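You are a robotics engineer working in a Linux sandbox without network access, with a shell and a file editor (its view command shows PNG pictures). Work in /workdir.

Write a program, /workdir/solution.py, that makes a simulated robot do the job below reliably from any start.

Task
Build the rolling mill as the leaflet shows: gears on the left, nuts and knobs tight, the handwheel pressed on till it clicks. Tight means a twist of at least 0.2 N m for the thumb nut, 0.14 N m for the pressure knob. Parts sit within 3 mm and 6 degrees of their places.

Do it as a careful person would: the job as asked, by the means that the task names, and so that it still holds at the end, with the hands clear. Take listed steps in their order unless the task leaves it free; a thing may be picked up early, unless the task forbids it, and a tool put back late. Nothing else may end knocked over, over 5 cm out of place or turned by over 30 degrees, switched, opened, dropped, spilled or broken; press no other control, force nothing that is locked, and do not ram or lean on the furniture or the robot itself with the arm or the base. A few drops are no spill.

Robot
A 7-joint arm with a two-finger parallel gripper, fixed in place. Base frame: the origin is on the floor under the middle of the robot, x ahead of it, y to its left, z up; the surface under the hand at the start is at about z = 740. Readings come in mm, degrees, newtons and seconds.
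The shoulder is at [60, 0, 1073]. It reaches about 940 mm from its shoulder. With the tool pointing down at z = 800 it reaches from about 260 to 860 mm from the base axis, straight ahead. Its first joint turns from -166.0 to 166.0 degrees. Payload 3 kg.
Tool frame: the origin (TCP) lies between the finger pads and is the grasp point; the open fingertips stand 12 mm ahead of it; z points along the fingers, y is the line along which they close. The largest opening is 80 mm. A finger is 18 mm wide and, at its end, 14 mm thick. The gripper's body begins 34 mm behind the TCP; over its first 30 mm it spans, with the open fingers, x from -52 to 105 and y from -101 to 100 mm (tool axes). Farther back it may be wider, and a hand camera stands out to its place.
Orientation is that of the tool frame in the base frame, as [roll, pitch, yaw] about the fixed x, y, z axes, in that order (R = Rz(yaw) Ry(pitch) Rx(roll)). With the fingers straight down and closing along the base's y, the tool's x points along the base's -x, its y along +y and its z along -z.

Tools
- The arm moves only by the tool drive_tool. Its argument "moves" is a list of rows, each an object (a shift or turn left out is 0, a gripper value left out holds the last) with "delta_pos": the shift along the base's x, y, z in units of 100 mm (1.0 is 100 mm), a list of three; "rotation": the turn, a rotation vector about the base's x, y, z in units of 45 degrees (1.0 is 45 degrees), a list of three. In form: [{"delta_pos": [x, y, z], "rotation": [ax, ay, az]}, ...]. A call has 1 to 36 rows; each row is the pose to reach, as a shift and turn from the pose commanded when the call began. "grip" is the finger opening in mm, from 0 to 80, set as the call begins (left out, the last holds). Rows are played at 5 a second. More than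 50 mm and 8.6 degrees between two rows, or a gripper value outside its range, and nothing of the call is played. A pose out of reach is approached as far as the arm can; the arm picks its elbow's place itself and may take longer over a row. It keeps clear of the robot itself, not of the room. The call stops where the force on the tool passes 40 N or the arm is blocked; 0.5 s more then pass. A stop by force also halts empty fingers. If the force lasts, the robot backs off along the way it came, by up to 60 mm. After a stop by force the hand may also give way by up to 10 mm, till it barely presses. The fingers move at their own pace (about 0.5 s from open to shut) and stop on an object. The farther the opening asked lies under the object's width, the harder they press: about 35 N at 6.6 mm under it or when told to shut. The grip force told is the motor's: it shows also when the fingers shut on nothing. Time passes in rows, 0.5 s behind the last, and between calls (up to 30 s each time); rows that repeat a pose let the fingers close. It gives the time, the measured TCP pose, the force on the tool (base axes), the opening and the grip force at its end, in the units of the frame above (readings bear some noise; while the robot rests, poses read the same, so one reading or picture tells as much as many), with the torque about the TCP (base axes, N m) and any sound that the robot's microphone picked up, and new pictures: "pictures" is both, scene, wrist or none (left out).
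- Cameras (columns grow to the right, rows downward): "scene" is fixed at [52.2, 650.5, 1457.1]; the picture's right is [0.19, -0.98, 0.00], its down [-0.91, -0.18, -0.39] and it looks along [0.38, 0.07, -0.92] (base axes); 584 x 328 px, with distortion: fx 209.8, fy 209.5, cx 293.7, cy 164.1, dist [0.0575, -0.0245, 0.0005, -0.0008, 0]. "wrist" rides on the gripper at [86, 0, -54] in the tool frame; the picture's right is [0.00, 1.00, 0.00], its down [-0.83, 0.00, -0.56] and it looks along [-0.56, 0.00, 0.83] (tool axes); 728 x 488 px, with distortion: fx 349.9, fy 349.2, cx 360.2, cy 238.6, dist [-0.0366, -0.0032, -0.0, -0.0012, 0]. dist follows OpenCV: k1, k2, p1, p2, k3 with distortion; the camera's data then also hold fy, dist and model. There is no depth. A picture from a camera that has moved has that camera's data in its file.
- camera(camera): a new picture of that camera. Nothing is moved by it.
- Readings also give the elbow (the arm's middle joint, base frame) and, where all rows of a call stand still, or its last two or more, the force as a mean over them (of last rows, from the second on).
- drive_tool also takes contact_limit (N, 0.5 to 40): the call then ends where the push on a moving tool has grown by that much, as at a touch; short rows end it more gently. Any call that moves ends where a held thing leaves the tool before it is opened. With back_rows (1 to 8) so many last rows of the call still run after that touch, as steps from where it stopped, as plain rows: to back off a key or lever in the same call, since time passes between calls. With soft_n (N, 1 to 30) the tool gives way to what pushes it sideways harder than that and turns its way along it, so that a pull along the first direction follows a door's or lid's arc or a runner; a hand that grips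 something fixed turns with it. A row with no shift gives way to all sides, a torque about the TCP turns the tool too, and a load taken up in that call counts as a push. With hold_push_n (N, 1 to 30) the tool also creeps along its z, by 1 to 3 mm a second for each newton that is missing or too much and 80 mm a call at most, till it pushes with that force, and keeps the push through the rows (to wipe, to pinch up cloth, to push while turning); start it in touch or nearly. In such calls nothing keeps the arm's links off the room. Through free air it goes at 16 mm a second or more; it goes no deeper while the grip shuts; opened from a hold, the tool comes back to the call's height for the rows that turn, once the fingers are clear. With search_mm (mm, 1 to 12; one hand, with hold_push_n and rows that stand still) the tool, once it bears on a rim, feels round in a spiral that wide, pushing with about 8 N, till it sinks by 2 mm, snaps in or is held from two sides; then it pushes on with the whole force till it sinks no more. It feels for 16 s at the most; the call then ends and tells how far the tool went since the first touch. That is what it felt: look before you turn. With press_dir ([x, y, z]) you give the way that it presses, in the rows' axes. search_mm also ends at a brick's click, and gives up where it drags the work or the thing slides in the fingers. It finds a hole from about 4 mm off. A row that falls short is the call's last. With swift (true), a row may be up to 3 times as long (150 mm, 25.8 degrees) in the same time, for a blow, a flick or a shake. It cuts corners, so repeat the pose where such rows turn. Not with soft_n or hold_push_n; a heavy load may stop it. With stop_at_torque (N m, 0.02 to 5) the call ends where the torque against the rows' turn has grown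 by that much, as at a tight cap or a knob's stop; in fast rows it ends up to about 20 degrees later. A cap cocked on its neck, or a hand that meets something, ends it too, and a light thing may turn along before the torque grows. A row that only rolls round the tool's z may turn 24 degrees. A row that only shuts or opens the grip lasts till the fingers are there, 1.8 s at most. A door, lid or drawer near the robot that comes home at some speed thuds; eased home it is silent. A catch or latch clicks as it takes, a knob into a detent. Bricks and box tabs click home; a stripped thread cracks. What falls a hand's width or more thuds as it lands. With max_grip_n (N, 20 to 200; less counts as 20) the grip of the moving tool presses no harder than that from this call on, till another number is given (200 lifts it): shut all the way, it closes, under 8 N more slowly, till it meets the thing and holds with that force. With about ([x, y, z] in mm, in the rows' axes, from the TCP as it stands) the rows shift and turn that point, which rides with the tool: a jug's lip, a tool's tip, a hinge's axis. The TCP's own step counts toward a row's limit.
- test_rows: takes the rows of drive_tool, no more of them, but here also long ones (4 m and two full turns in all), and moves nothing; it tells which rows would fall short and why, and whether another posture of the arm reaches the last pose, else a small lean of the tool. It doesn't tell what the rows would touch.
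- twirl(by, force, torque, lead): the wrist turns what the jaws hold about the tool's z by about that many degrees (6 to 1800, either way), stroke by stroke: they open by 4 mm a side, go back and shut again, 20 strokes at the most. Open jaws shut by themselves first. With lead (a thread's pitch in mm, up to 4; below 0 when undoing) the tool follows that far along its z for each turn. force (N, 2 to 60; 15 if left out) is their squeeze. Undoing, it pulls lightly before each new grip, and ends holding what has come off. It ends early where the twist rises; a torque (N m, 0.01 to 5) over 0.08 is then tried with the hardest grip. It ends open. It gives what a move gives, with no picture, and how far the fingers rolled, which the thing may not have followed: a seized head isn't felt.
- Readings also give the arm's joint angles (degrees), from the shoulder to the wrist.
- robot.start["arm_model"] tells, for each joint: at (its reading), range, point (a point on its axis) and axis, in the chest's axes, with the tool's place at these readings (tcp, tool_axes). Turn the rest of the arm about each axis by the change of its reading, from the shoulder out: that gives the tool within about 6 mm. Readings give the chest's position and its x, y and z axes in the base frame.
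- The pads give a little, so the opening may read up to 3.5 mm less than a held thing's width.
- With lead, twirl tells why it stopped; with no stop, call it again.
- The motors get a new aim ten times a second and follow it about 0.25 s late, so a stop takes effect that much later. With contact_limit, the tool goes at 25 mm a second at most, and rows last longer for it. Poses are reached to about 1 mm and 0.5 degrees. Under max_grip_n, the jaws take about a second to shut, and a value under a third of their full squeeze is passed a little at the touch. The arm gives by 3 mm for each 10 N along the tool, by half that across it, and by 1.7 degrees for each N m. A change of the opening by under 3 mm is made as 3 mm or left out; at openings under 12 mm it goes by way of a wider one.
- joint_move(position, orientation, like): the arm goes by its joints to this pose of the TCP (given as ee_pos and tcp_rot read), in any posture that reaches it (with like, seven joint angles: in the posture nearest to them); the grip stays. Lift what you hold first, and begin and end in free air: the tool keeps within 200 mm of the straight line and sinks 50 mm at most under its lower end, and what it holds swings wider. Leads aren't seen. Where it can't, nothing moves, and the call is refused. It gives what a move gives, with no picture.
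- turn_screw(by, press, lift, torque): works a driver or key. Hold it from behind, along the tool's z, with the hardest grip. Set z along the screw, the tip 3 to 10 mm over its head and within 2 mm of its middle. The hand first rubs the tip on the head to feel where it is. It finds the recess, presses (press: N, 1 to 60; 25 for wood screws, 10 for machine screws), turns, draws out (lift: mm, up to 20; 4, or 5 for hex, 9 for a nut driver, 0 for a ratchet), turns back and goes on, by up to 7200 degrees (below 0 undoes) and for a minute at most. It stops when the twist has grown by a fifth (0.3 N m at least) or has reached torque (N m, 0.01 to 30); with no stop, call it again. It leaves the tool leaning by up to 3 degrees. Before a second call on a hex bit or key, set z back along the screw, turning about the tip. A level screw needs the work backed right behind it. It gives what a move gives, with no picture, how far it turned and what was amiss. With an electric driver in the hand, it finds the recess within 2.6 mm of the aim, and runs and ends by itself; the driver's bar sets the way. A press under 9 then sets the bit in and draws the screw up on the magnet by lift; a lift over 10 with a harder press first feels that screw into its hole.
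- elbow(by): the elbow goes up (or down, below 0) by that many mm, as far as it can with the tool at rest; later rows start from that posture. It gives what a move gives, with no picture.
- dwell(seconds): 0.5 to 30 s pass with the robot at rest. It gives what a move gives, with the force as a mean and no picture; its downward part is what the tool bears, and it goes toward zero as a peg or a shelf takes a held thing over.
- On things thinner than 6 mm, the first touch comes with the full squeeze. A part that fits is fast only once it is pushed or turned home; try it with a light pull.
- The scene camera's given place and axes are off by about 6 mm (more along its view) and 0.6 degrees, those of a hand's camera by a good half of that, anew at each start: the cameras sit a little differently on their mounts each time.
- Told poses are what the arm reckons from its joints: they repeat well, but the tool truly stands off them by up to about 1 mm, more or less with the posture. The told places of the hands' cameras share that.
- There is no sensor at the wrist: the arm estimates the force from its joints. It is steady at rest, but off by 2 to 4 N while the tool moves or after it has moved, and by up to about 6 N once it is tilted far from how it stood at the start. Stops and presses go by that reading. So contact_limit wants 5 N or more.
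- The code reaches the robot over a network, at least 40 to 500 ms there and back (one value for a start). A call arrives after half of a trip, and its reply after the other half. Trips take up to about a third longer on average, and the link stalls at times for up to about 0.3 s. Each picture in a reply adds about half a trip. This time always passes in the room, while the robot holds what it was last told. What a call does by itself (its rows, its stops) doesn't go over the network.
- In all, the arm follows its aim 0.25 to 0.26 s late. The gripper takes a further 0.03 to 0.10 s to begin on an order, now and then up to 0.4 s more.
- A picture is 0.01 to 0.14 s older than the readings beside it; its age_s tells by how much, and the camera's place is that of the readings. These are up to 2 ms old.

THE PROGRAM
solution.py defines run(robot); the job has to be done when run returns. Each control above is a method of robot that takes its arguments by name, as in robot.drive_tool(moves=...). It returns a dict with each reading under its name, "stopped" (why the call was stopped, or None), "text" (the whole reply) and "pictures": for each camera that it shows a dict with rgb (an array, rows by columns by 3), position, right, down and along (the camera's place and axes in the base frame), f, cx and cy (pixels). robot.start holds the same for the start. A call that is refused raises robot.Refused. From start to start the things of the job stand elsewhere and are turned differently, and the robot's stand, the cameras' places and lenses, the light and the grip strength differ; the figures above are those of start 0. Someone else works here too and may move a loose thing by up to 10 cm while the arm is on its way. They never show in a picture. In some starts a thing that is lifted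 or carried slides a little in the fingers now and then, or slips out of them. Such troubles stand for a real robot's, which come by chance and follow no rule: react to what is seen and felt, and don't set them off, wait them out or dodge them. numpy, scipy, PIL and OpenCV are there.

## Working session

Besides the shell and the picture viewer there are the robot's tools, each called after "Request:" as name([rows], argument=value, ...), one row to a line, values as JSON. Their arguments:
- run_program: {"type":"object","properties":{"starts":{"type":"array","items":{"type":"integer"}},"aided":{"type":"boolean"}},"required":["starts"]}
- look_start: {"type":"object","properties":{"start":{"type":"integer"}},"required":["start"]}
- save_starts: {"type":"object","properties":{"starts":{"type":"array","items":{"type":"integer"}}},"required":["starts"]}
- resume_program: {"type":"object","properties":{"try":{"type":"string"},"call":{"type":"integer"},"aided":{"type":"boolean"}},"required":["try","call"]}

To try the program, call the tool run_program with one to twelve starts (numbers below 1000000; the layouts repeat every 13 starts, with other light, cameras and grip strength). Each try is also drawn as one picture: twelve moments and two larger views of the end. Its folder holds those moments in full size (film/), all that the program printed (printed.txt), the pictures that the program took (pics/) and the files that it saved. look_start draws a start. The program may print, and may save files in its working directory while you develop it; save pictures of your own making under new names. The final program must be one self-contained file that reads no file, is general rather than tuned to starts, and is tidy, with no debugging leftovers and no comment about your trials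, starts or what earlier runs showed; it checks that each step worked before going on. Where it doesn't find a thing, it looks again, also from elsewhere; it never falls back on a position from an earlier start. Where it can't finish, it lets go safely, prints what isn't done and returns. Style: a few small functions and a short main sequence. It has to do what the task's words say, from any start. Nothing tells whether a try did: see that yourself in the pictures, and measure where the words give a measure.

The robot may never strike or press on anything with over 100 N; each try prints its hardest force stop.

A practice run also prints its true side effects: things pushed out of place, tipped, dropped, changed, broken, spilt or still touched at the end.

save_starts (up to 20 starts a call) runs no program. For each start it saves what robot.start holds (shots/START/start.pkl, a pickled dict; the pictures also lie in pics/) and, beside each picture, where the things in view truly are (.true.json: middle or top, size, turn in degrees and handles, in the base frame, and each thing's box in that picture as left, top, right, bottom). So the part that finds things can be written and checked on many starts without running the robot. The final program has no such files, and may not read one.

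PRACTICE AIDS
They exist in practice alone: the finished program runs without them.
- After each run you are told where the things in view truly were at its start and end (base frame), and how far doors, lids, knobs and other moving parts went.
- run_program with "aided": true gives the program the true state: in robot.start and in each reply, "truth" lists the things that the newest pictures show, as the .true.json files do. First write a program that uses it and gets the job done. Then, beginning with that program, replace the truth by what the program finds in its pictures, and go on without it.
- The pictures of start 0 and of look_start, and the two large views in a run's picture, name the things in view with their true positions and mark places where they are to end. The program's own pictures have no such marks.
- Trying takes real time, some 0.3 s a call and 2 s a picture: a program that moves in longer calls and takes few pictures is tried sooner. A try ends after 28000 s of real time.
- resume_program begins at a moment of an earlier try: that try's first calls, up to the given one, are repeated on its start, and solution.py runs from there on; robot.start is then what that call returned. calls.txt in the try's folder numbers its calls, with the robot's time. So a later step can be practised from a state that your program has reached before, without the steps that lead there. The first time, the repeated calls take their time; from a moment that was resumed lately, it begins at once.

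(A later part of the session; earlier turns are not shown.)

```bash
cd /workdir; for r in 011 012 013 014; do echo "== $r"; sed -n '/^def run/,$p' runs/${r}_start12/solution.py | head -40; echo "-- printed"; cut -c1-170 runs/${r}_start12/printed.txt | head -48; done
```

```text
== 011
def run(robot):
    a=X(robot,M12); M=a.M
    rel=shift(z=28)@turn(z=90)@DOWN
    for side,P in ((1,shift(350,-46,740)@turn(z=-64)),(-1,shift(691,187,740)@turn(z=56))):
        a.pick(P,rel,45); a.goto(M@shift(side*SIDE,0,110)@rel); a.look(); a.press(M@shift(side*SIDE,0,47)@rel,'tall'); a.press(M@shift(side*SIDE,0,44)@rel,'tall',n=3,lim=26); a.grip(34); a.up()
    rel=turn(z=180)@DOWN
    a.pick(shift(485.3,374.6,763.7)@turn(z=-86.7),rel,50,False)
    a.goto(M@shift(z=150)@rel)
    for z in (85,79,77,76): a.press(M@shift(z=z)@rel,f'roll{z}',n=1)
    a.grip(45); a.up(); a.look()
    rel=shift(z=16)@turn(z=90)@DOWN
    for side,P in ((1,shift(559.2,368.4,740)@turn(z=-90)),(-1,shift(707,99,740)@turn(z=-64))):
        a.pick(P,rel,45); a.goto(M@shift(side*SIDE,0,110)@rel); a.look(); a.press(M@shift(side*SIDE,0,80)@rel,'black'); a.press(M@shift(side*SIDE,0,77)@rel,'black',n=3,lim=26); a.grip(34); a.up()
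    rel=shift(z=26)@turn(z=180)@DOWN
    a.pick(shift(608.4,4,740)@turn(z=-88.5),rel,35,False); a.look()
    a.goto(M@shift(z=140)@rel); a.look()
    for z in (134,132,128,120,110,107,105): a.press(M@shift(z=z)@rel,f'bridge{z}',n=1,step=3)
    a.grip(30); a.up(); a.look()
-- printed
grip [ 210.8 -179.4   28.2] F [-0.3 -3.8 -0.4] gap 24.9 stops so far: 1, the hardest at 42 N
lift [ 210.5 -179.7   68. ] F [ 0.1 -1.9 -4.6] gap 24.9 stops so far: 1, the hardest at 42 N
up [ 219.2 -123.7  220.2] F [-2.1 -0.4 -1.9] gap 24.9 stops so far: 1, the hardest at 42 N
tall [46.7  0.8 81.7] F [-2.4 -1.  15. ] gap 24.9 stops so far: 1, the hardest at 42 N
tall [46.8  0.9 74.9] F [-4.1 -1.3 16. ] gap 24.9 stops so far: 1, the hardest at 42 N
tall [47.   1.  72.1] F [-2.  -0.4 15.2] gap 24.9 stops so far: 1, the hardest at 42 N
grip [-23.4 160.9  27.9] F [-0.1 -0.5  2.6] gap 24.9 stops so far: 1, the hardest at 42 N
lift [-22.9 161.   67.6] F [ 0.4  0.8 -0.8] gap 24.9 stops so far: 1, the hardest at 42 N
up [-22.2 160.8 219.7] F [-0.4 -0.8 -3.4] gap 24.9 stops so far: 1, the hardest at 42 N
tall [-47.7   0.9  82.7] F [-3.4 -1.4 16.1] gap 24.9 stops so far: 1, the hardest at 42 N
tall [-47.7   0.7  74.6] F [-2.9 -0.4 14.5] gap 24.9 stops so far: 1, the hardest at 42 N
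tall [-47.8   0.8  72.1] F [-3.7 -1.2 15.2] gap 24.9 stops so far: 1, the hardest at 42 N
grip [-210.2  -44.8   24.1] F [-0.4 -1.8  3.8] gap 31.6 stops so far: 1, the hardest at 42 N
lift [-210.2  -44.9   64. ] F [-1.2 -1.3 -4.2] gap 31.6 stops so far: 1, the hardest at 42 N
up [-209.5  -44.9  219. ] F [-0.4  0.6 -4.2] gap 31.6 stops so far: 1, the hardest at 42 N
roll85 [-0.3 -0.6 85.4] F [-1.4 -0.3 -3.3] gap 31.6 stops so far: 1, the hardest at 42 N
roll79 [ 0.3 -0.2 78.8] F [-0.2 -0.5 -3.6] gap 31.6 stops so far: 1, the hardest at 42 N
roll77 [ 0.4 -0.2 77.3] F [-0.1 -0.4 -3.3] gap 31.6 stops so far: 1, the hardest at 42 N
roll76 [-0.7  0.  76.9] F [-1.6 -1.2  0.9] gap 31.6 stops so far: 1, the hardest at 42 N
grip [-203.5   29.    16.1] F [ 0.5 -0.5  0.1] gap 24.9 stops so far: 1, the hardest at 42 N
lift [-203.3   28.6   55.9] F [-1.1 -0.6 -0.1] gap 24.9 stops so far: 1, the hardest at 42 N
up [-203.4   28.6  220.1] F [ 0.6 -1.1 -0.2] gap 24.9 stops so far: 1, the hardest at 42 N
black [ 47.1   0.7 104.3] F [-6.1 -1.2 18. ] gap 24.9 stops so far: 1, the hardest at 42 N
black [ 47.2   0.6 104.1] F [-3.9 -2.   3. ] gap 24.9 stops so far: 2, the hardest at 42 N stopped in row 3: the force on the tool passed its limit at 40 N (the readings 
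black [ 47.1   0.6 104.1] F [-10.8  -5.3  28.5] gap 24.9 stops so far: 2, the hardest at 42 N
grip [ 65.5 177.2  15.7] F [-0.5 -0.7  0.9] gap 24.9 stops so far: 2, the hardest at 42 N
lift [ 65.3 177.5  56.1] F [ 0.7  1.  -2.2] gap 24.9 stops so far: 2, the hardest at 42 N
up [ 65.5 177.1 220.5] F [-1.7 -1.1 -0.2] gap 24.9 stops so far: 2, the hardest at 42 N
black [-47.9   0.5 104.3] F [-4.4 -3.9 19.3] gap 24.9 stops so far: 2, the hardest at 42 N
black [-47.9   0.5 104.3] F [-4.5 -2.4  2.4] gap 24.9 stops so far: 3, the hardest at 42 N stopped in row 3: the force on the tool passed its limit at 40 N (the readings 
black [-47.9   0.5 104.3] F [-10.5  -5.   29.8] gap 24.9 stops so far: 3, the hardest at 42 N
grip [159.7  78.3  25.2] F [-0.2 -1.5  1.1] gap 14.0 stops so far: 3, the hardest at 42 N
lift [160.1  78.5  65.7] F [-0.1 -1.6 -3.4] gap 14.0 stops so far: 3, the hardest at 42 N
up [160.4  78.2 220.1] F [ 0.3 -1.2 -0.2] gap 14.0 stops so far: 3, the hardest at 42 N
bridge134 [ -0.2   0.4 159.8] F [-0.1  0.2 -1.7] gap 14.0 stops so far: 3, the hardest at 42 N
bridge132 [ -0.1   0.4 157.5] F [-0.4  0.5 -1.7] gap 14.0 stops so far: 3, the hardest at 42 N
bridge128 [  0.4  -0.8 154.4] F [-0.2 -0.1 -2.6] gap 14.0 stops so far: 3, the hardest at 42 N
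bridge120 [ -0.3   0.5 146.3] F [ 0.  -0.7 -2.9] gap 14.0 stops so far: 3, the hardest at 42 N
bridge110 [ -0.6   0.5 141.6] F [ 0.2 -2.  10.3] gap 14.0 stops so far: 3, the hardest at 42 N
bridge107 [ -0.9   0.7 138.6] F [-3.4 -0.2 24.5] gap 14.0 stops so far: 3, the hardest at 42 N
bridge105 [ -0.6   0.7 132. ] F [-4.   2.2 24.8] gap 14.0 stops so far: 3, the hardest at 42 N
== 012
def run(robot):
    a=X(robot,M12); M=a.M
    rel=shift(z=14)@turn(z=180)@DOWN
    for side,P in ((1,shift(387,134,740)@turn(z=-90)),(-1,shift(328,163,740)@turn(z=-90))):
        a.pick(P,rel,45); a.look()
        G=M@shift(side*SIDE,side*POST_Y,0)
        a.goto(G@shift(z=145)@rel); a.look()
        for z in (137,135):
            a.press(G@shift(z=z)@rel,f'nut{z}',n=1,step=3)
        a.line(G@shift(z=125)@rel,step=2,contact_limit=6); a.s('touch'); a.look()
        for i in range(4):
            a.note(robot.twirl(by=1800,force=15,torque=0.3,lead=1.5)); a.s('twirl'); print(a.reply['text'])
            a.look()
            if a.reply['stopped']: break
        a.grip(45); a.up(); a.look()
-- printed
grip [  30.5 -142.5   14.1] F [-1.1 -0.3  1.4] gap 25.2
lift [  30.9 -143.2   53.8] F [0.2 0.2 1.7] gap 25.2
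up [  31.  -143.4  220.9] F [ 0.1 -1.2  1. ] gap 0.0 heard: thud stopped in row 6: the held thing left the tool; the commanded pose is now the measured one
grip [  30.8 -143.6   13.9] F [ 1.8 -0.8  2.5] gap 0.0
lift [  30.9 -143.8   54. ] F [2.9 0.5 2. ] gap 0.0
up [  31.  -144.   220.1] F [-0.7 -0.6  1.8] gap 0.0
nut137 [ 47.6  26.1 151.9] F [0.4 0.  1.4] gap 0.0
nut135 [ 47.9  27.1 148.6] F [ 0.  -0.5  1. ] gap 0.0
touch [ 47.4  26.1 143.9] F [ 0.4 -1.   1.8] gap 0.0 stopped in row 5: the force on the tool changed by as much as was asked; the commanded pose now lies on the row's lin
twirl [ 47.5  26.2 143.9] F [ 0.6 -1.   1.4] gap 0.0 fingers rolled: 0.0 strokes: 0 stopped: the jaws are shut, and hold nothing
time_s: 359.8
ee_pos: [555.9, 116.9, 883.9]
tcp_rot: [180.0, -0.4, -90.1]
contact_force: [0.6, -1.0, 1.4]
mean force: [0.65, -0.98, 1.46]
torque: [0.06, 0.06, 0.05]
finger_gap: 0.0
finger_force: 28.3
joint angles: [12.5, 11.2, 0.8, 135.6, -0.9, 33.3, -75.8]
elbow: [199.1, 31.9, 1366.8]
chest position: [0.1, 0.2, 1072.8]
chest axes: [[1.0, 0.0, 0.0], [0.0, 1.0, 0.0], [0.0, 0.0, 1.0]]
stops so far: 3, the hardest at 42 N
fingers rolled: 0.0
strokes: 0
stopped: the jaws are shut, and hold nothing
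grip [   1.3 -202.1   14.1] F [ 0.3 -1.7  1.6] gap 0.0
lift [   1.9 -202.5   54.1] F [-0.1 -1.7  0.6] gap 0.0
up [ -17.3 -170.3  220.3] F [ 0.  -2.7  0.4] gap 0.0
grip [   1.1 -201.5   14. ] F [ 0.  -0.2  1.2] gap 0.0
lift [   0.9 -201.5   53.9] F [-1.9 -0.3  0.5] gap 0.0
up [ -17.6 -171.1  220.2] F [-1.  -1.9 -0.9] gap 0.0
nut137 [-47.4 -26.5 150.8] F [0.5 0.2 1.6] gap 0.0
nut135 [-47.3 -26.5 149.4] F [0.5 0.1 1.8] gap 0.0
touch [-47.6 -26.2 143.9] F [ 0.2 -0.2  2.5] gap 0.0 stopped in row 6: the force on the tool changed by as much as was asked; the commanded pose now lies on the row's lin
twirl [-47.6 -26.1 143.9] F [ 0.4 -0.1  2.2] gap 0.0 fingers rolled: 0.0 strokes: 0 stopped: the jaws are shut, and hold nothing
time_s: 404.6
ee_pos: [503.7, 212.0, 883.9]
tcp_rot: [180.0, 0.0, -90.5]
contact_force: [0.4, -0.1, 2.2]
mean force: [0.43, -0.12, 2.27]
torque: [-0.04, 0.1, -0.11]
finger_gap: 0.0
finger_force: 27.8
joint angles: [26.7, 8.8, -1.2, 139.1, 0.4, 32.1, -64.3]
elbow: [177.1, 57.1, 1373.1]
chest position: [0.1, 0.2, 1072.8]
chest axes: [[1.0, 0.0, 0.0], [0.0, 1.0, 0.0], [0.0, 0.0, 1.0]]
== 013
def run(robot):
    a=X(robot,M12); M=a.M
    rel=shift(z=13.5)@turn(z=180)@DOWN
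    for side,P in ((1,(387,134)),(-1,(328,163))):
        tpick(a,'thumb nut',P,rel,45); a.look()
        G=M@shift(side*SIDE,side*POST_Y,0)
        a.goto(G@shift(z=145)@rel,h=905); a.s('over'); a.look()
        if a.gap<3: return
        for z in (137,135):
            a.press(G@shift(z=z)@rel,f'nut{z}',n=1,step=3)
        a.line(G@shift(z=125)@rel,step=2,contact_limit=6); a.s('touch'); a.look()
        for i in range(4):
            a.note(robot.twirl(by=1800,force=15,torque=0.3,lead=1.5)); a.s('twirl'); print(a.reply['torque'],a.reply['time_s'])
            a.look()
            if a.reply['stopped']: break
        a.grip(45); a.up(); a.look()
-- printed
{'name': 'thumb nut', 'centre': [387.0, 134.0, 747.0], 'size': [26.0, 26.0, 15.0], 'yaw': 126.0, 'tilt': 0, 'foot_top_z': [740.0, 755.0]}
grip [  30.4 -142.2   13.5] F [-2.1 -0.1  1.4] gap 25.2
lift [  30.5 -142.5   63.5] F [ 2.3 -1.6 -0.2] gap 25.2
over [ 47.4  26.4 158.2] F [-1.   0.3  2.3] gap 25.2
nut137 [ 47.6  26.6 150.9] F [ 0.  -0.4  3.7] gap 25.2
nut135 [ 47.7  26.6 148.5] F [ 0.1 -0.3  3.6] gap 25.2
touch [ 47.2  26.5 138.8] F [ 0.1 -0.8  3.8] gap 24.9 stopped in row 7: the force on the tool changed by as much as was asked; the commanded pose now lies on the row's li
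twirl [ 47.7  25.9 133.2] F [-0.8 -1.   1.7] gap 39.8 fingers rolled: 1110.0 strokes: 7
[0.14, -0.18, 0.04] 404.9
twirl [ 47.4  26.3 132. ] F [ 0.  -1.2  0.6] gap 38.9 fingers rolled: 900.0 strokes: 6
[0.06, -0.03, 0.05] 466.1
twirl [ 46.6  26.7 131.8] F [-0.2 -1.9  1.8] gap 39.5 fingers rolled: 720.0 strokes: 6
[0.11, 0.02, 0.12] 528.7
twirl [ 58.3  46.4 132. ] F [-0.5 -1.6  0.6] gap 0.0 fingers rolled: 41.0 strokes: 1 stopped: the grip shut on nothing
[0.04, -0.04, -0.07] 561.6
{'name': 'thumb nut', 'centre': [379.0, 161.0, 747.0], 'size': [26.0, 26.0, 15.0], 'yaw': 56.0, 'tilt': 0, 'foot_top_z': [740.0, 755.0]}
{'name': 'thumb nut', 'centre': [379.0, 161.0, 747.0], 'size': [26.0, 26.0, 15.0], 'yaw': 56.0, 'tilt': 0, 'foot_top_z': [740.0, 755.0]}
grip [   3.4 -150.8   13.7] F [ 1.  -2.4  1.7] gap 25.2
lift [   3.7 -151.1   63.1] F [-1.1 -1.3 -0.1] gap 25.2
over [-47.3 -27.1 159.1] F [-0.6 -1.7  0.5] gap 25.2
nut137 [-47.3 -25.9 149.9] F [ 0.1 -1.5  1.2] gap 25.2
nut135 [-47.7 -27.3 148.6] F [ 0.  -1.   0.9] gap 25.2
touch [-47.8 -26.6 139. ] F [-1.3 -1.   2.2] gap 25.2 stopped in row 7: the force on the tool changed by as much as was asked; the commanded pose now lies on the row's li
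twirl [-47.7 -26.7 140.5] F [-1.  -1.5  1.1] gap 39.2 fingers rolled: 1070.0 strokes: 7
[-0.03, -0.12, -0.06] 653.7
twirl [-47.8 -26.7 140.2] F [ 1.3 -0.8  0.6] gap 59.4 fingers rolled: 471.0 strokes: 7
[0.0, 0.1, -0.09] 723.6
twirl [-47.1 -27.3 140.7] F [ 0.3 -1.1  1.5] gap 39.2 fingers rolled: 621.0 strokes: 6 stopped: the twist at the wrist rose to the torque asked for
[0.06, 0.01, -0.04] 780.5
== 014
def run(robot):
    a=X(robot,M12); M=a.M; st(a,'start')
    near=moved(M,(SIDE,POST_Y,0))
    roll(a,30,stop_at_torque=.2); st(a,'first')
    a.grip(34); 
    for i in range(9):
        q=a.reply['joint angles'][6]
        roll(a,-170-q); st(a,'back'); where(a,'thumb nut',near)
        a.line(shift(z=-1.1)@a.tool)
        a.grip(0); st(a,'shut')
        roll(a,260,stop_at_torque=.15); st(a,'turn')
        if a.reply['stopped']: break
        a.grip(34)
    where(a,'thumb nut',near)
    for i in range(8):
        roll(a,4,step=2); st(a,'tight')
    where(a,'thumb nut',near)
    a.grip(34); st(a,'open'); where(a,'thumb nut',near)
-- printed
start [ 47.3  26.4 138.8] F [ 0.2 -0.9  3.6] gap 24.9 taken
    tq [0.11, -0.11, -0.02] q7 -76.8 t 341.4 ff 35.0
first [ 47.5  26.2 138.6] F [-1.  -1.1  2.2] gap 24.9
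    tq [0.01, -0.16, -0.05] q7 -47.8 t 343.2 ff 35.4
back [ 47.4  26.3 138.7] F [ 1.3 -0.3  1.8] gap 33.9
    tq [0.09, 0.17, -0.08] q7 -165.1 t 346.5 ff 0.0
    [557.0, 118.0, 873.0] 101.0 0
shut [ 47.   26.3 137.5] F [1.4 0.6 2.2] gap 24.9
    tq [0.14, 0.14, -0.05] q7 -165.0 t 348.8 ff 35.6
turn [ 47.   26.3 136.9] F [ 0.7 -0.5  0.8] gap 24.6 stopped in row 9: the torque grew by the amount asked; the commanded pose is now the measured one
    tq [0.08, 0.08, -0.07] q7 7.0 t 352.1 ff 35.7
    [557.0, 118.0, 872.0] -73.0 0
tight [ 47.   26.3 136.9] F [ 0.2 -0.6  1. ] gap 24.6
    tq [-0.03, -0.07, -0.08] q7 11.0 t 353.6 ff 36.3
tight [ 47.   26.3 136.9] F [-0.3 -0.6  1. ] gap 24.6
    tq [0.06, 0.02, -0.01] q7 15.2 t 355.0 ff 35.8
tight [ 47.   26.3 136.9] F [-0.3 -1.   0.1] gap 24.6
    tq [0.19, -0.07, 0.04] q7 18.9 t 356.4 ff 35.6
tight [ 47.   26.3 136.9] F [-0.2 -1.5  0.7] gap 24.6
    tq [0.1, -0.01, 0.09] q7 22.8 t 357.7 ff 36.2
tight [ 47.   26.3 136.9] F [ 0.2 -1.2  0.5] gap 24.6
    tq [0.13, -0.09, -0.06] q7 26.4 t 359.1 ff 35.8
tight [ 47.   26.3 136.9] F [ 0.1 -1.9  0.8] gap 24.6
    tq [0.03, -0.02, -0.05] q7 30.2 t 360.5 ff 35.7
tight [ 47.   26.3 136.9] F [-0.3 -2.2 -0.1] gap 24.6
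    tq [0.14, -0.07, 0.03] q7 34.2 t 361.8 ff 35.3
tight [ 46.9  26.3 136.9] F [-0.3 -1.1  0.1] gap 24.6
    tq [0.15, -0.17, 0.04] q7 38.1 t 363.2 ff 35.9
    [557.0, 118.0, 872.0] -105.0 0
open [ 46.9  26.3 136.9] F [-0.4 -0.8  0. ] gap 33.6
    tq [0.14, -0.16, 0.03] q7 38.1 t 364.5 ff 0.0
    [557.0, 118.0, 872.0] -105.0 0
```

```bash
cd /workdir; for r in 009 010 ; do echo "== $r"; sed -n '/^def run/,$p' runs/${r}_start12/solution.py | head -30; echo "-- printed"; cut -c1-150 runs/${r}_start12/printed.txt | head -40; done; for r in 015 016 017 018; do echo "== $r"; sed -n '/^def run/,$p' runs/${r}_start12/solution.py | head -14;  cut -c1-150 runs/${r}_start12/printed.txt | tail -22; done
```

```text
== 009
def run(robot):
    a=X(robot,M12); M=a.M
    rel=shift(z=17)@turn(z=90)@DOWN
    a.settle(M@shift(SIDE,0,106)@rel)
    for z in (80,70,64,60,57): a.press(M@shift(SIDE,0,z)@rel,f'in{z}',n=2)
    a.grip(34); a.up(); a.seat(1,42)
    a.pick(shift(647,270,740)@turn(z=158),rel,45)
    a.goto(M@shift(-SIDE,0,110)@rel); a.press(M@shift(-SIDE,0,60)@rel,'in'); a.grip(34); a.up(); a.seat(-1,42,35)
    # roller
    rel=shift(z=0)@DOWN
    for rel in (DOWN,turn(z=180)@DOWN): print(a.joints.posture(M@shift(z=42)@rel))
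    rel=turn(z=180)@DOWN
    a.pick(shift(411.3,369.0,763.7)@turn(z=-84.5),rel,50,False); a.look()
    a.goto(M@shift(z=150)@rel); a.look()
    for z in (100,70,50,44,41,39): a.press(M@shift(z=z)@rel,f'roll{z}',n=2)
    a.look(); a.grip(45); a.s('open'); a.up(); a.look()
    rel=shift(z=28)@turn(z=90)@DOWN
    for side,P in ((1,shift(350,-46,740)@turn(z=-64)),(-1,shift(691,187,740)@turn(z=56))):
        a.pick(P,rel,45); a.goto(M@shift(side*SIDE,0,110)@rel); a.look(); a.press(M@shift(side*SIDE,0,47)@rel,'tall'); a.press(M@shift(side*SIDE,0,45)@rel,'tall'); a.grip(34); a.up()
-- printed
in80 [ 46.9    0.69 104.4 ] F [-2.9  0.1 17.5] T [0.02, 0.16, -0.02] gap 24.9 35.9 []
in80 [46.8   0.79 96.5 ] F [-4.2  0.  17.2] T [0.05, 0.18, -0.07] gap 24.9 36.5 []
in70 [47.    0.39 87.2 ] F [-1.1 -0.1 16.3] T [0.19, 0.02, 0.03] gap 24.9 36.1 []
in64 [47.3   0.29 81.6 ] F [-0.5  0.6 16.2] T [0.08, 0.03, 0.03] gap 24.9 36.1 []
in64 [47.1   0.59 80.1 ] F [-0.7  0.7 16.2] T [0.03, 0.08, -0.02] gap 24.9 36.1 []
in60 [47.5   0.39 77.9 ] F [-0.8  2.9 17. ] T [0.08, -0.05, -0.07] gap 24.9 36.1 []
in60 [47.4   0.19 77.  ] F [-0.7  3.3 16.9] T [0.08, -0.13, 0.01] gap 24.9 36.2 []
in57 [47.4   0.19 74.  ] F [ 1.3  1.8 17. ] T [0.26, -0.09, 0.0] gap 24.9 35.3 []
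[1.8, 18.3, 1.5, 139.6, 71.9, 47.5, 30.7] goal [ 49.62 -27.    56.85]
seat [ 49.62 -26.51  56.5 ] F [ 2.3  3.1 16.3] T [0.24, -0.32, 0.27] gap 40.0 0.6 []
seat [ 49.52 -26.31  56.2 ] F [ 0.6  3.3 19.5] T [0.25, -0.36, 0.2] gap 39.8 0.1 []
more [ 49.82 -26.81  55.5 ] F [ 2.1  4.7 22.9] T [0.27, -0.45, 0.26] gap 40.0 0.2 []
more [ 49.32 -26.71  54.9 ] F [-0.6  5.6 27.3] T [0.27, -0.61, 0.29] gap 39.8 0.0 []
grip [-105.9   116.96   16.8 ] F [0.5 0.1 3.2] T [-0.03, -0.09, -0.05] gap 24.9 35.8 []
in [-47.7    0.01  77.1 ] F [-1.2 -0.3  1.2] T [-0.12, -0.04, -0.01] gap 0.0 24.8 []
[33.4, 26.1, 1.3, 122.2, -33.9, 58.5, -30.2] goal [-54.56 -27.    56.99]
seat [-54.58 -26.7   55.4 ] F [-2.2 -0.3  2.4] T [0.07, -0.33, 0.02] gap 40.0 0.1 []
more [-54.48 -26.8   54.3 ] F [-1.9  0.   2.8] T [0.06, -0.18, 0.06] gap 40.0 0.1 []
[ 19.29  24.69   0.   136.38   0.01  18.93 109.33]
[ 19.27  24.69   0.   136.38   0.01  18.93 -70.68]
grip [-204.7  -118.63   24.2 ] F [-0.1 -0.1  1.3] T [-0.09, -0.16, -0.02] gap 31.6 36.0 []
roll100 [ 0.3   0.65 99.6 ] F [-1.2 -1.3 -2.3] T [-0.08, -0.14, -0.01] gap 31.6 36.0 []
roll70 [-0.1   0.15 70.4 ] F [-1.3 -0.1 -2.7] T [-0.08, -0.19, -0.06] gap 31.6 36.3 []
roll70 [-0.    0.15 69.7 ] F [-1.3  0.1 -2.3] T [-0.12, -0.19, -0.05] gap 31.6 36.2 []
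roll50 [ 0.2  -0.65 50.1 ] F [ 0.6  0.5 -3.1] T [-0.22, 0.01, 0.0] gap 31.6 35.3 []
roll44 [-0.8   0.15 44.3 ] F [ 0.3  0.8 -2.3] T [-0.15, 0.05, -0.09] gap 31.6 36.5 []
roll41 [ 0.2  -0.15 41.5 ] F [-2.   1.3 -0.1] T [-0.18, -0.05, -0.08] gap 31.6 36.7 []
roll41 [ 0.2  -0.15 41.4 ] F [-1.8  1.4 -0.1] T [-0.19, -0.04, -0.07] gap 31.6 35.9 []
roll39 [-0.1  -0.15 40.4 ] F [-0.8 -0.3  4.5] T [-0.08, 0.0, -0.08] gap 31.6 36.4 []
roll39 [-0.3  -0.05 40.3 ] F [-1.5 -1.1  7.2] T [-0.02, 0.01, -0.04] gap 31.6 36.1 []
open [-0.2  -0.45 40.4 ] F [ 0.5 -0.7  1.8] T [0.06, 0.18, -0.17] gap 44.5 0.1 []
Traceback (most recent call last):
  File "solution.py", line 435, in run
    a.pick(P,rel,45); a.goto(M@shift(side*SIDE,0,110)@rel); a.look(); a.press(M@shift(side*SIDE,0,47)@rel,'tall'); a.press(M@shift(side*SIDE,0,45)@rel
    ~~~~~~^^^^^^^^^^
  File "solution.py", line 405, in pick
== 010
def run(robot):
    a=X(robot,M12); M=a.M
    for i in range(2): a.line(shift(z=-1.5)@a.tool); a.s('harder')
    a.up()
    rel=shift(z=17)@turn(z=90)@DOWN
    a.pick(shift(647,270,740)@turn(z=158),rel,45)
    a.goto(M@shift(-SIDE,0,110)@rel); a.press(M@shift(-SIDE,0,60)@rel,'in'); a.grip(34); a.up(); a.seat(-1,42,35)
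    rel=turn(z=180)@DOWN
    a.pick(shift(411.3,369.0,763.7)@turn(z=-84.5),rel,50,False)
    a.goto(M@shift(z=150)@rel)
    for z in (50,42,39): a.press(M@shift(z=z)@rel,f'roll{z}',n=2)
    a.grip(45); a.up(); a.look()
    rel=shift(z=28)@turn(z=90)@DOWN
    for side,P in ((1,shift(350,-46,740)@turn(z=-64)),(-1,shift(691,187,740)@turn(z=56))):
        a.pick(P,rel,45); a.goto(M@shift(side*SIDE,0,110)@rel); a.look(); a.press(M@shift(side*SIDE,0,47)@rel,'tall'); a.grip(34); a.up()
        a.seat(side,75,35)
    rel=turn(z=180)@DOWN
    a.pick(shift(485.3,374.6,763.7)@turn(z=-86.7),rel,50,False)
    a.goto(M@shift(z=150)@rel)
    for z in (85,76,73): a.press(M@shift(z=z)@rel,f'roll{z}',n=2)
    a.grip(45); a.up(); a.look()
-- printed
harder [ 49.9 -26.7  54.4] F [-1.4  5.3 30.5] gap 39.5
harder [ 49.8 -26.6  54.3] F [-2.6  5.7 33.9] gap 39.5
grip [-105.6  117.4   17.1] F [ 0.  -0.2  1.6] gap 24.9
lift [-105.2  117.9   56.6] F [ 0.1 -0.1  0. ] gap 24.9
up [-105.8  117.5  220.4] F [ 0.5 -1.1 -0.1] gap 24.9
in [-47.6   0.6  83.7] F [-3.6 -3.8 16.1] gap 24.9
in [-47.8   0.6  77.3] F [-3.3 -2.2 15.6] gap 24.9
[35.1, 26.3, -0.4, 122.1, -33.4, 58.1, -30.8] goal [-54.56 -27.    56.99]
seat [-54.9 -26.9  56.9] F [-2.9 -4.2 25.1] gap 39.8
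seat [-54.8 -26.7  55.3] F [-2.4 -4.2 23.3] gap 39.8
more [-55.1 -26.6  55.1] F [-3.8 -4.9 27.3] gap 39.8
more [-55.1 -26.5  54.9] F [-4.9 -5.8 30.3] gap 39.5
grip [-204.1 -118.6   24.2] F [-0.9 -0.7  0.7] gap 31.6
lift [-204.3 -119.3   63.8] F [ 0.5  0.6 -4.9] gap 31.6
up [-204.4 -118.9  220.1] F [-0.5 -0.1 -6.3] gap 31.6
roll50 [ 0.1  0.2 49.8] F [-0.8 -2.4 -3.9] gap 31.6
roll42 [ 0.  -0.  45.1] F [-4.5 -4.9  2.1] gap 31.6
roll42 [ 0. -0. 45.] F [-5.6 -4.1  8.6] gap 31.6
roll39 [-0.1  0.1 44.5] F [-11.7  -5.9  24.1] gap 31.6
roll39 [-0.1  0.2 39.5] F [-1.3 -0.7 -1.3] gap 31.4 stops so far: 1, the hardest at 42 N stopped in row 2: the force on the tool passed its limit at 4
Traceback (most recent call last):
  File "solution.py", line 433, in run
    a.pick(P,rel,45); a.goto(M@shift(side*SIDE,0,110)@rel); a.look(); a.press(M@shift(side*SIDE,0,47)@rel,'tall'); a.grip(34); a.up()
    ~~~~~~^^^^^^^^^^
  File "solution.py", line 406, in pick
    a.goto(shift(z=45)@G); a.grip(gap); a.settle(G,15); a.grip(0); a.s('grip'); a.line(shift(z=40)@a.tool,step=10); a.s('lift'); a.up(); a.s('up')
    ~~~~~~^^^^^^^^^^^^^^^
  File "solution.py", line 400, in goto
    a.up(h); H=G.copy();H[2,3]=max(h,G[2,3]); a.swing(H,G,*on); a.settle(G)
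                                              ~~~~~~~^^^^^^^^^
  File "solution.py", line 376, in swing
    raise Trouble("a pose is out of reach")
<run_path>.Trouble: a pose is out of reach
== 015
def run(robot):
    a=X(robot,M12); M=a.M; st(a,'start'); print(list(a.reply))
    near=moved(M,(SIDE,POST_Y,0))
    roll(a,30,stop_at_torque=.3); st(a,'first')
    a.grip(34); 
    for i in range(12):
        q=a.reply['joint angles'][6]
        roll(a,-170-q); where(a,'thumb nut',near)
        a.line(shift(z=-1.1)@a.tool)
        a.grip(0); 
        roll(a,260,stop_at_torque=.3); st(a,'turn')
        if a.reply['stopped']: break
        a.grip(34)
    where(a,'thumb nut',near)
turn [ 46.7  26.2 135. ] [-0.7  2.3  0.4] 24.9 tq (np.float64(-0.026), np.float64(0.007)) q7 89.3  
    [557.0, 118.0, 870.0] 52.0 0
turn [ 46.9  26.2 134. ] [ 1.4 -0.9  2.5] 25.2 tq (np.float64(0.044), np.float64(0.01)) q7 90.0  
    [557.0, 118.0, 869.0] 149.0 0
turn [ 47.3  26.5 132.5] [1.1 1.4 1.8] 25.2 tq (np.float64(-0.04), np.float64(0.009)) q7 89.3  
    [557.0, 118.0, 868.0] -109.0 0
turn [ 47.2  26.3 131.6] [ 1.1 -0.8  0.9] 24.9 tq (np.float64(0.051), np.float64(0.012)) q7 91.2  
    [557.0, 118.0, 868.0] -10.0 0
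turn [ 47.2  26.1 130.8] [1.7 0.5 2.6] 24.9 tq (np.float64(-0.056), np.float64(0.005)) q7 89.8  
    [557.0, 118.0, 867.0] 85.0 0
turn [ 46.8  26.1 130.7] [ 2.  -0.7  4.9] 25.2 tq (np.float64(-0.021), np.float64(0.009)) q7 90.2  
    [557.0, 118.0, 866.0] -175.0 0
turn [ 47.8  26.4 130.1] [ 0.8 -0.8  2.8] 24.9 tq (np.float64(-0.139), np.float64(0.027)) q7 -76.6 stopped in row 5: the torque grew by the 
    [557.0, 118.0, 865.0] 103.0 0
tight [ 47.5  26.4 130.1] [ 0.3 -0.3  1.7] 24.6 tq (np.float64(0.048), np.float64(0.044)) q7 -73.8  
    [557.0, 118.0, 865.0] 103.0 0
tight [ 47.7  26.3 130. ] [-0.7 -2.6  2.7] 24.6 tq (np.float64(0.126), np.float64(0.075)) q7 -71.3  
    [557.0, 118.0, 865.0] 103.0 0
tight [ 47.6  26.3 130. ] [-0.4 -2.2  1.9] 24.9 tq (np.float64(0.361), np.float64(0.044)) q7 -68.7  
    [557.0, 118.0, 865.0] 102.0 0
open [ 47.5  26.2 130.4] [-1.1 -1.8  2.3] 33.9 tq (np.float64(0.029), np.float64(0.006)) q7 -67.7  
    [557.0, 118.0, 865.0] 112.0 0
== 016
def run(robot):
    a=X(robot,M12); M=a.M; st(a,'start')
    a.line(shift(z=1.5)@a.tool); a.grip(0); st(a,'shut')
    roll(a,50); st(a,'50')
    for i in range(14):
        roll(a,5,step=5); st(a,'t')
        if a.reply['torque'][2]>.45: break
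    a.grip(34); st(a,'open'); a.grip(0); st(a,'shut')
    for i in range(6):
        roll(a,3,step=5); st(a,'t')
        if a.reply['torque'][2]>.45: break
    a.grip(34); st(a,'open'); a.grip(0); st(a,'shut')
    for i in range(10):
        roll(a,-3,step=5); st(a,'u')
t [ 46.8  26.5 131.1] [ 0.9 -1.7  2.2] 25.2 tq [0.11, 0.14, 0.04] q7 -42.8 yaw [112.0]  
open [ 46.8  26.5 131.1] [ 0.5 -1.1  1.8] 34.2 tq [0.04, 0.04, 0.04] q7 -42.2 yaw [112.0]  
shut [ 46.8  26.5 131.1] [ 0.3 -1.2  2.5] 25.2 tq [0.16, 0.03, 0.16] q7 -42.3 yaw [112.0]  
t [ 46.7  26.5 131. ] [ 2.  -1.7  3.3] 25.5 tq [0.3, 0.24, 0.2] q7 -39.9 yaw [112.0]  
t [ 46.8  26.5 131.1] [ 0.4 -1.5  3.1] 25.5 tq [0.01, 0.02, 0.07] q7 -37.0 yaw [112.0]  
t [ 46.5  26.7 131.1] [ 1.  -0.6  3.3] 25.2 tq [0.15, 0.13, 0.02] q7 -33.8 yaw [112.0]  
t [ 46.9  26.3 131.1] [ 0.7 -1.7  3.9] 25.2 tq [-0.08, -0.21, -0.21] q7 -30.6 yaw [112.0]  
t [ 46.9  26.4 131.1] [ 1.1 -1.7  2.7] 24.9 tq [-0.22, -0.15, -0.15] q7 -28.2 yaw [112.0]  
t [ 46.9  26.3 131.1] [ 1.4 -2.   2.1] 24.9 tq [0.11, -0.08, -0.09] q7 -25.6 yaw [112.0]  
open [ 46.6  26.2 131.1] [ 0.2 -1.9  2.4] 33.9 tq [0.0, -0.01, -0.01] q7 -24.4 yaw [113.0]  
shut [ 46.8  26.4 131.1] [ 1.4 -2.7  2. ] 24.9 tq [0.01, 0.05, 0.05] q7 -24.6 yaw [113.0]  
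u [ 46.9  26.3 131.1] [ 0.6 -2.5  1.4] 24.9 tq [-0.31, -0.18, -0.2] q7 -27.5 yaw [114.0]  
u [ 46.9  26.3 131.1] [ 0.5 -2.9  1.3] 24.9 tq [-0.17, -0.11, -0.09] q7 -30.4 yaw [117.0]  
u [ 47.   26.3 131.1] [ 0.6 -2.   1.1] 24.9 tq [-0.05, 0.0, -0.1] q7 -33.7 yaw [120.0]  
u [ 47.   26.3 131.1] [ 0.5 -1.5  1.5] 24.9 tq [0.06, 0.08, 0.02] q7 -36.6 yaw [123.0]  
u [ 47.   26.3 131. ] [ 1.5 -1.1  0.5] 24.9 tq [-0.09, -0.09, -0.07] q7 -39.3 yaw [126.0]  
u [ 47.   26.3 131. ] [ 1.  -2.1  0. ] 24.9 tq [-0.04, -0.05, -0.03] q7 -42.5 yaw [130.0]  
u [ 46.9  26.4 131. ] [ 0.8 -2.3  1.7] 24.9 tq [-0.05, -0.01, 0.01] q7 -45.0 yaw [133.0]  
u [ 46.9  26.4 131. ] [-0.2 -2.5  1.2] 24.9 tq [-0.07, -0.07, -0.08] q7 -48.1 yaw [136.0]  
u [ 46.9  26.4 131.1] [-0.2 -2.1  1.3] 24.9 tq [0.04, 0.05, 0.01] q7 -51.1 yaw [139.0]  
u [ 47.   26.4 131.1] [-1.3 -1.8  1. ] 24.9 tq [0.06, 0.06, 0.05] q7 -54.1 yaw [142.0]  
open [ 46.9  26.3 131.1] [-1.1 -1.5  1.1] 33.9 tq [0.05, 0.05, 0.05] q7 -53.7 yaw [142.0]  
== 017
def run(robot):
    a=X(robot,M12); M=a.M; st(a,'start')
    a.line(shift(z=3.5)@a.tool); a.grip(0); st(a,'shut')
    roll(a,40); st(a,'40')
    for step,T in ((2,.2),(2,.25),(2,.3),(2,.4),(2,.5),(2,.7),(8,.4),(8,.5),(8,.7),(8,1.),(24,.7),(24,1.),(24,1.5)):
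        roll(a,48,step=step,stop_at_torque=T); st(a,f's{step} T{T}')
        a.grip(34); roll(a,-150-a.reply['joint angles'][6]); st(a,'   open',0); a.grip(0)
    a.grip(34)
s2 T0.3 133.2 1.7 24.6 tq [-0.23, -0.18] q7 -142.5 yaw [117.0] stopped in row 5: the  
   open 133.2 2.6 34.7 tq [-0.11] q7 -149.8 yaw [117.0]  
s2 T0.4 133.2 1.4 24.6 tq [-0.13, 0.05] q7 -143.0 yaw [117.0] stopped in row 5: the  
   open 133.3 0.7 34.7 tq [-0.09] q7 -150.1 yaw [117.0]  
s2 T0.5 133.3 1.3 24.6 tq [-0.06, 0.09] q7 -142.4 yaw [117.0] stopped in row 5: the  
   open 133.3 1.3 34.7 tq [-0.07] q7 -149.7 yaw [117.0]  
s2 T0.7 133.2 1.4 24.9 tq [0.11, 0.04] q7 -104.0 yaw [112.0]  
   open 133.3 1.5 33.9 tq [-0.01] q7 -148.6 yaw [112.0]  
s8 T0.4 133.4 2.4 24.6 tq [-0.01, 0.06] q7 -106.5 yaw [112.0] stopped in row 7: the  
   open 133.4 1.2 34.7 tq [-0.06] q7 -148.3 yaw [112.0]  
s8 T0.5 133.3 0.6 24.9 tq [0.11, 0.09] q7 -102.6 yaw [112.0]  
   open 133.2 0.5 33.9 tq [-0.13] q7 -147.8 yaw [112.0]  
s8 T0.7 133.3 3.4 24.9 tq [0.13, 0.08] q7 -101.8 yaw [112.0]  
   open 133.5 1.5 33.9 tq [0.01] q7 -148.2 yaw [112.0]  
s8 T1.0 133.6 2.7 24.9 tq [0.24, 0.18] q7 -102.8 yaw [111.0]  
   open 133.7 2.3 33.9 tq [-0.01] q7 -148.6 yaw [111.0]  
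s24 T0.7 133.9 1.6 24.9 tq [0.05, 0.02] q7 -103.2 yaw [111.0]  
   open 133.6 1.8 33.9 tq [0.01] q7 -148.7 yaw [111.0]  
s24 T1.0 133.5 0.9 24.9 tq [0.19, 0.14] q7 -102.5 yaw [111.0]  
   open 133.8 -0.1 33.9 tq [-0.06] q7 -148.1 yaw [111.0]  
s24 T1.5 133.8 0.8 24.9 tq [0.05, -0.02] q7 -102.4 yaw [111.0]  
   open 133.4 1.5 33.9 tq [-0.11] q7 -148.3 yaw [111.0]  
== 018
def run(robot):
    a=X(robot,M12); M=a.M; K=SHAPES['knob']
    P=shift(539,-219,757)@turn(z=38)@turn(y=72)
    vs=[]
    for az in (-40,40):
        a.goto(eye((525,-230,750),az,-20,170)); vs.append(a.look())
    print(tr(a,'pressure knob'))
    P,q=fit(vs,K,P,I6[:5],blurs=(8,6,4,3,2,1.5,1,1)); print(P,q)
    az=heading(P[:3,2]); c=moved(P,(0,0,-6.3))
    G=shift(*c)@turn(z=az)@turn(y=30)@DOWN; print('tip clearance',moved(G,[(-9,0,12),(9,0,12)]))
    a.goto(G@shift(z=-50),G); a.grip(50); a.settle(G,15); a.grip(0); a.s('grip'); rel=inv(a.tool)@P
    a.line(shift(z=60)@a.tool,step=10); a.s('lift'); v=a.look()
    P2,q=fit([v],K,a.tool@rel,I6[:5]); print(rel,inv(a.tool)@P2,q)
    P2,q=fit([v],K,a.tool@rel,np.array([[1,0,0,0,0,0],[0,0,1,0,0,0],[0,0,0,0,1,0]])); rel=inv(a.tool)@P2; print(rel,q)
0 [  60.    9.  -50.  138. -142.    3. -206.]
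-45 None
45 [  16.    3.    0.  145.  102.   18. -126.]
-90 [ 98.  46. -75. 130.  10.  54. 105.]
90 [   4.    7.    0.  139.   58.   48. -131.]
135 [   4.   17.    0.  121.   30.   72. -148.]
180 [  11.   24.    0.  109.    7.   86. -172.]
-135 [  -3.   25.   25.  111.  -24.   85. -191.]
Traceback (most recent call last):
  File "solution.py", line 458, in run
    a.goto(H,H,h=940); a.s('over'); a.look()
    ~~~~~~^^^^^^^^^^^
  File "solution.py", line 402, in goto
    a.up(h); a.swing(a.above(G,h),*on); a.settle(G)
             ~~~~~~~^^^^^^^^^^^^^^^^^^
  File "solution.py", line 376, in swing
    raise Trouble("a pose is out of reach")
<run_path>.Trouble: a pose is out of reach
```

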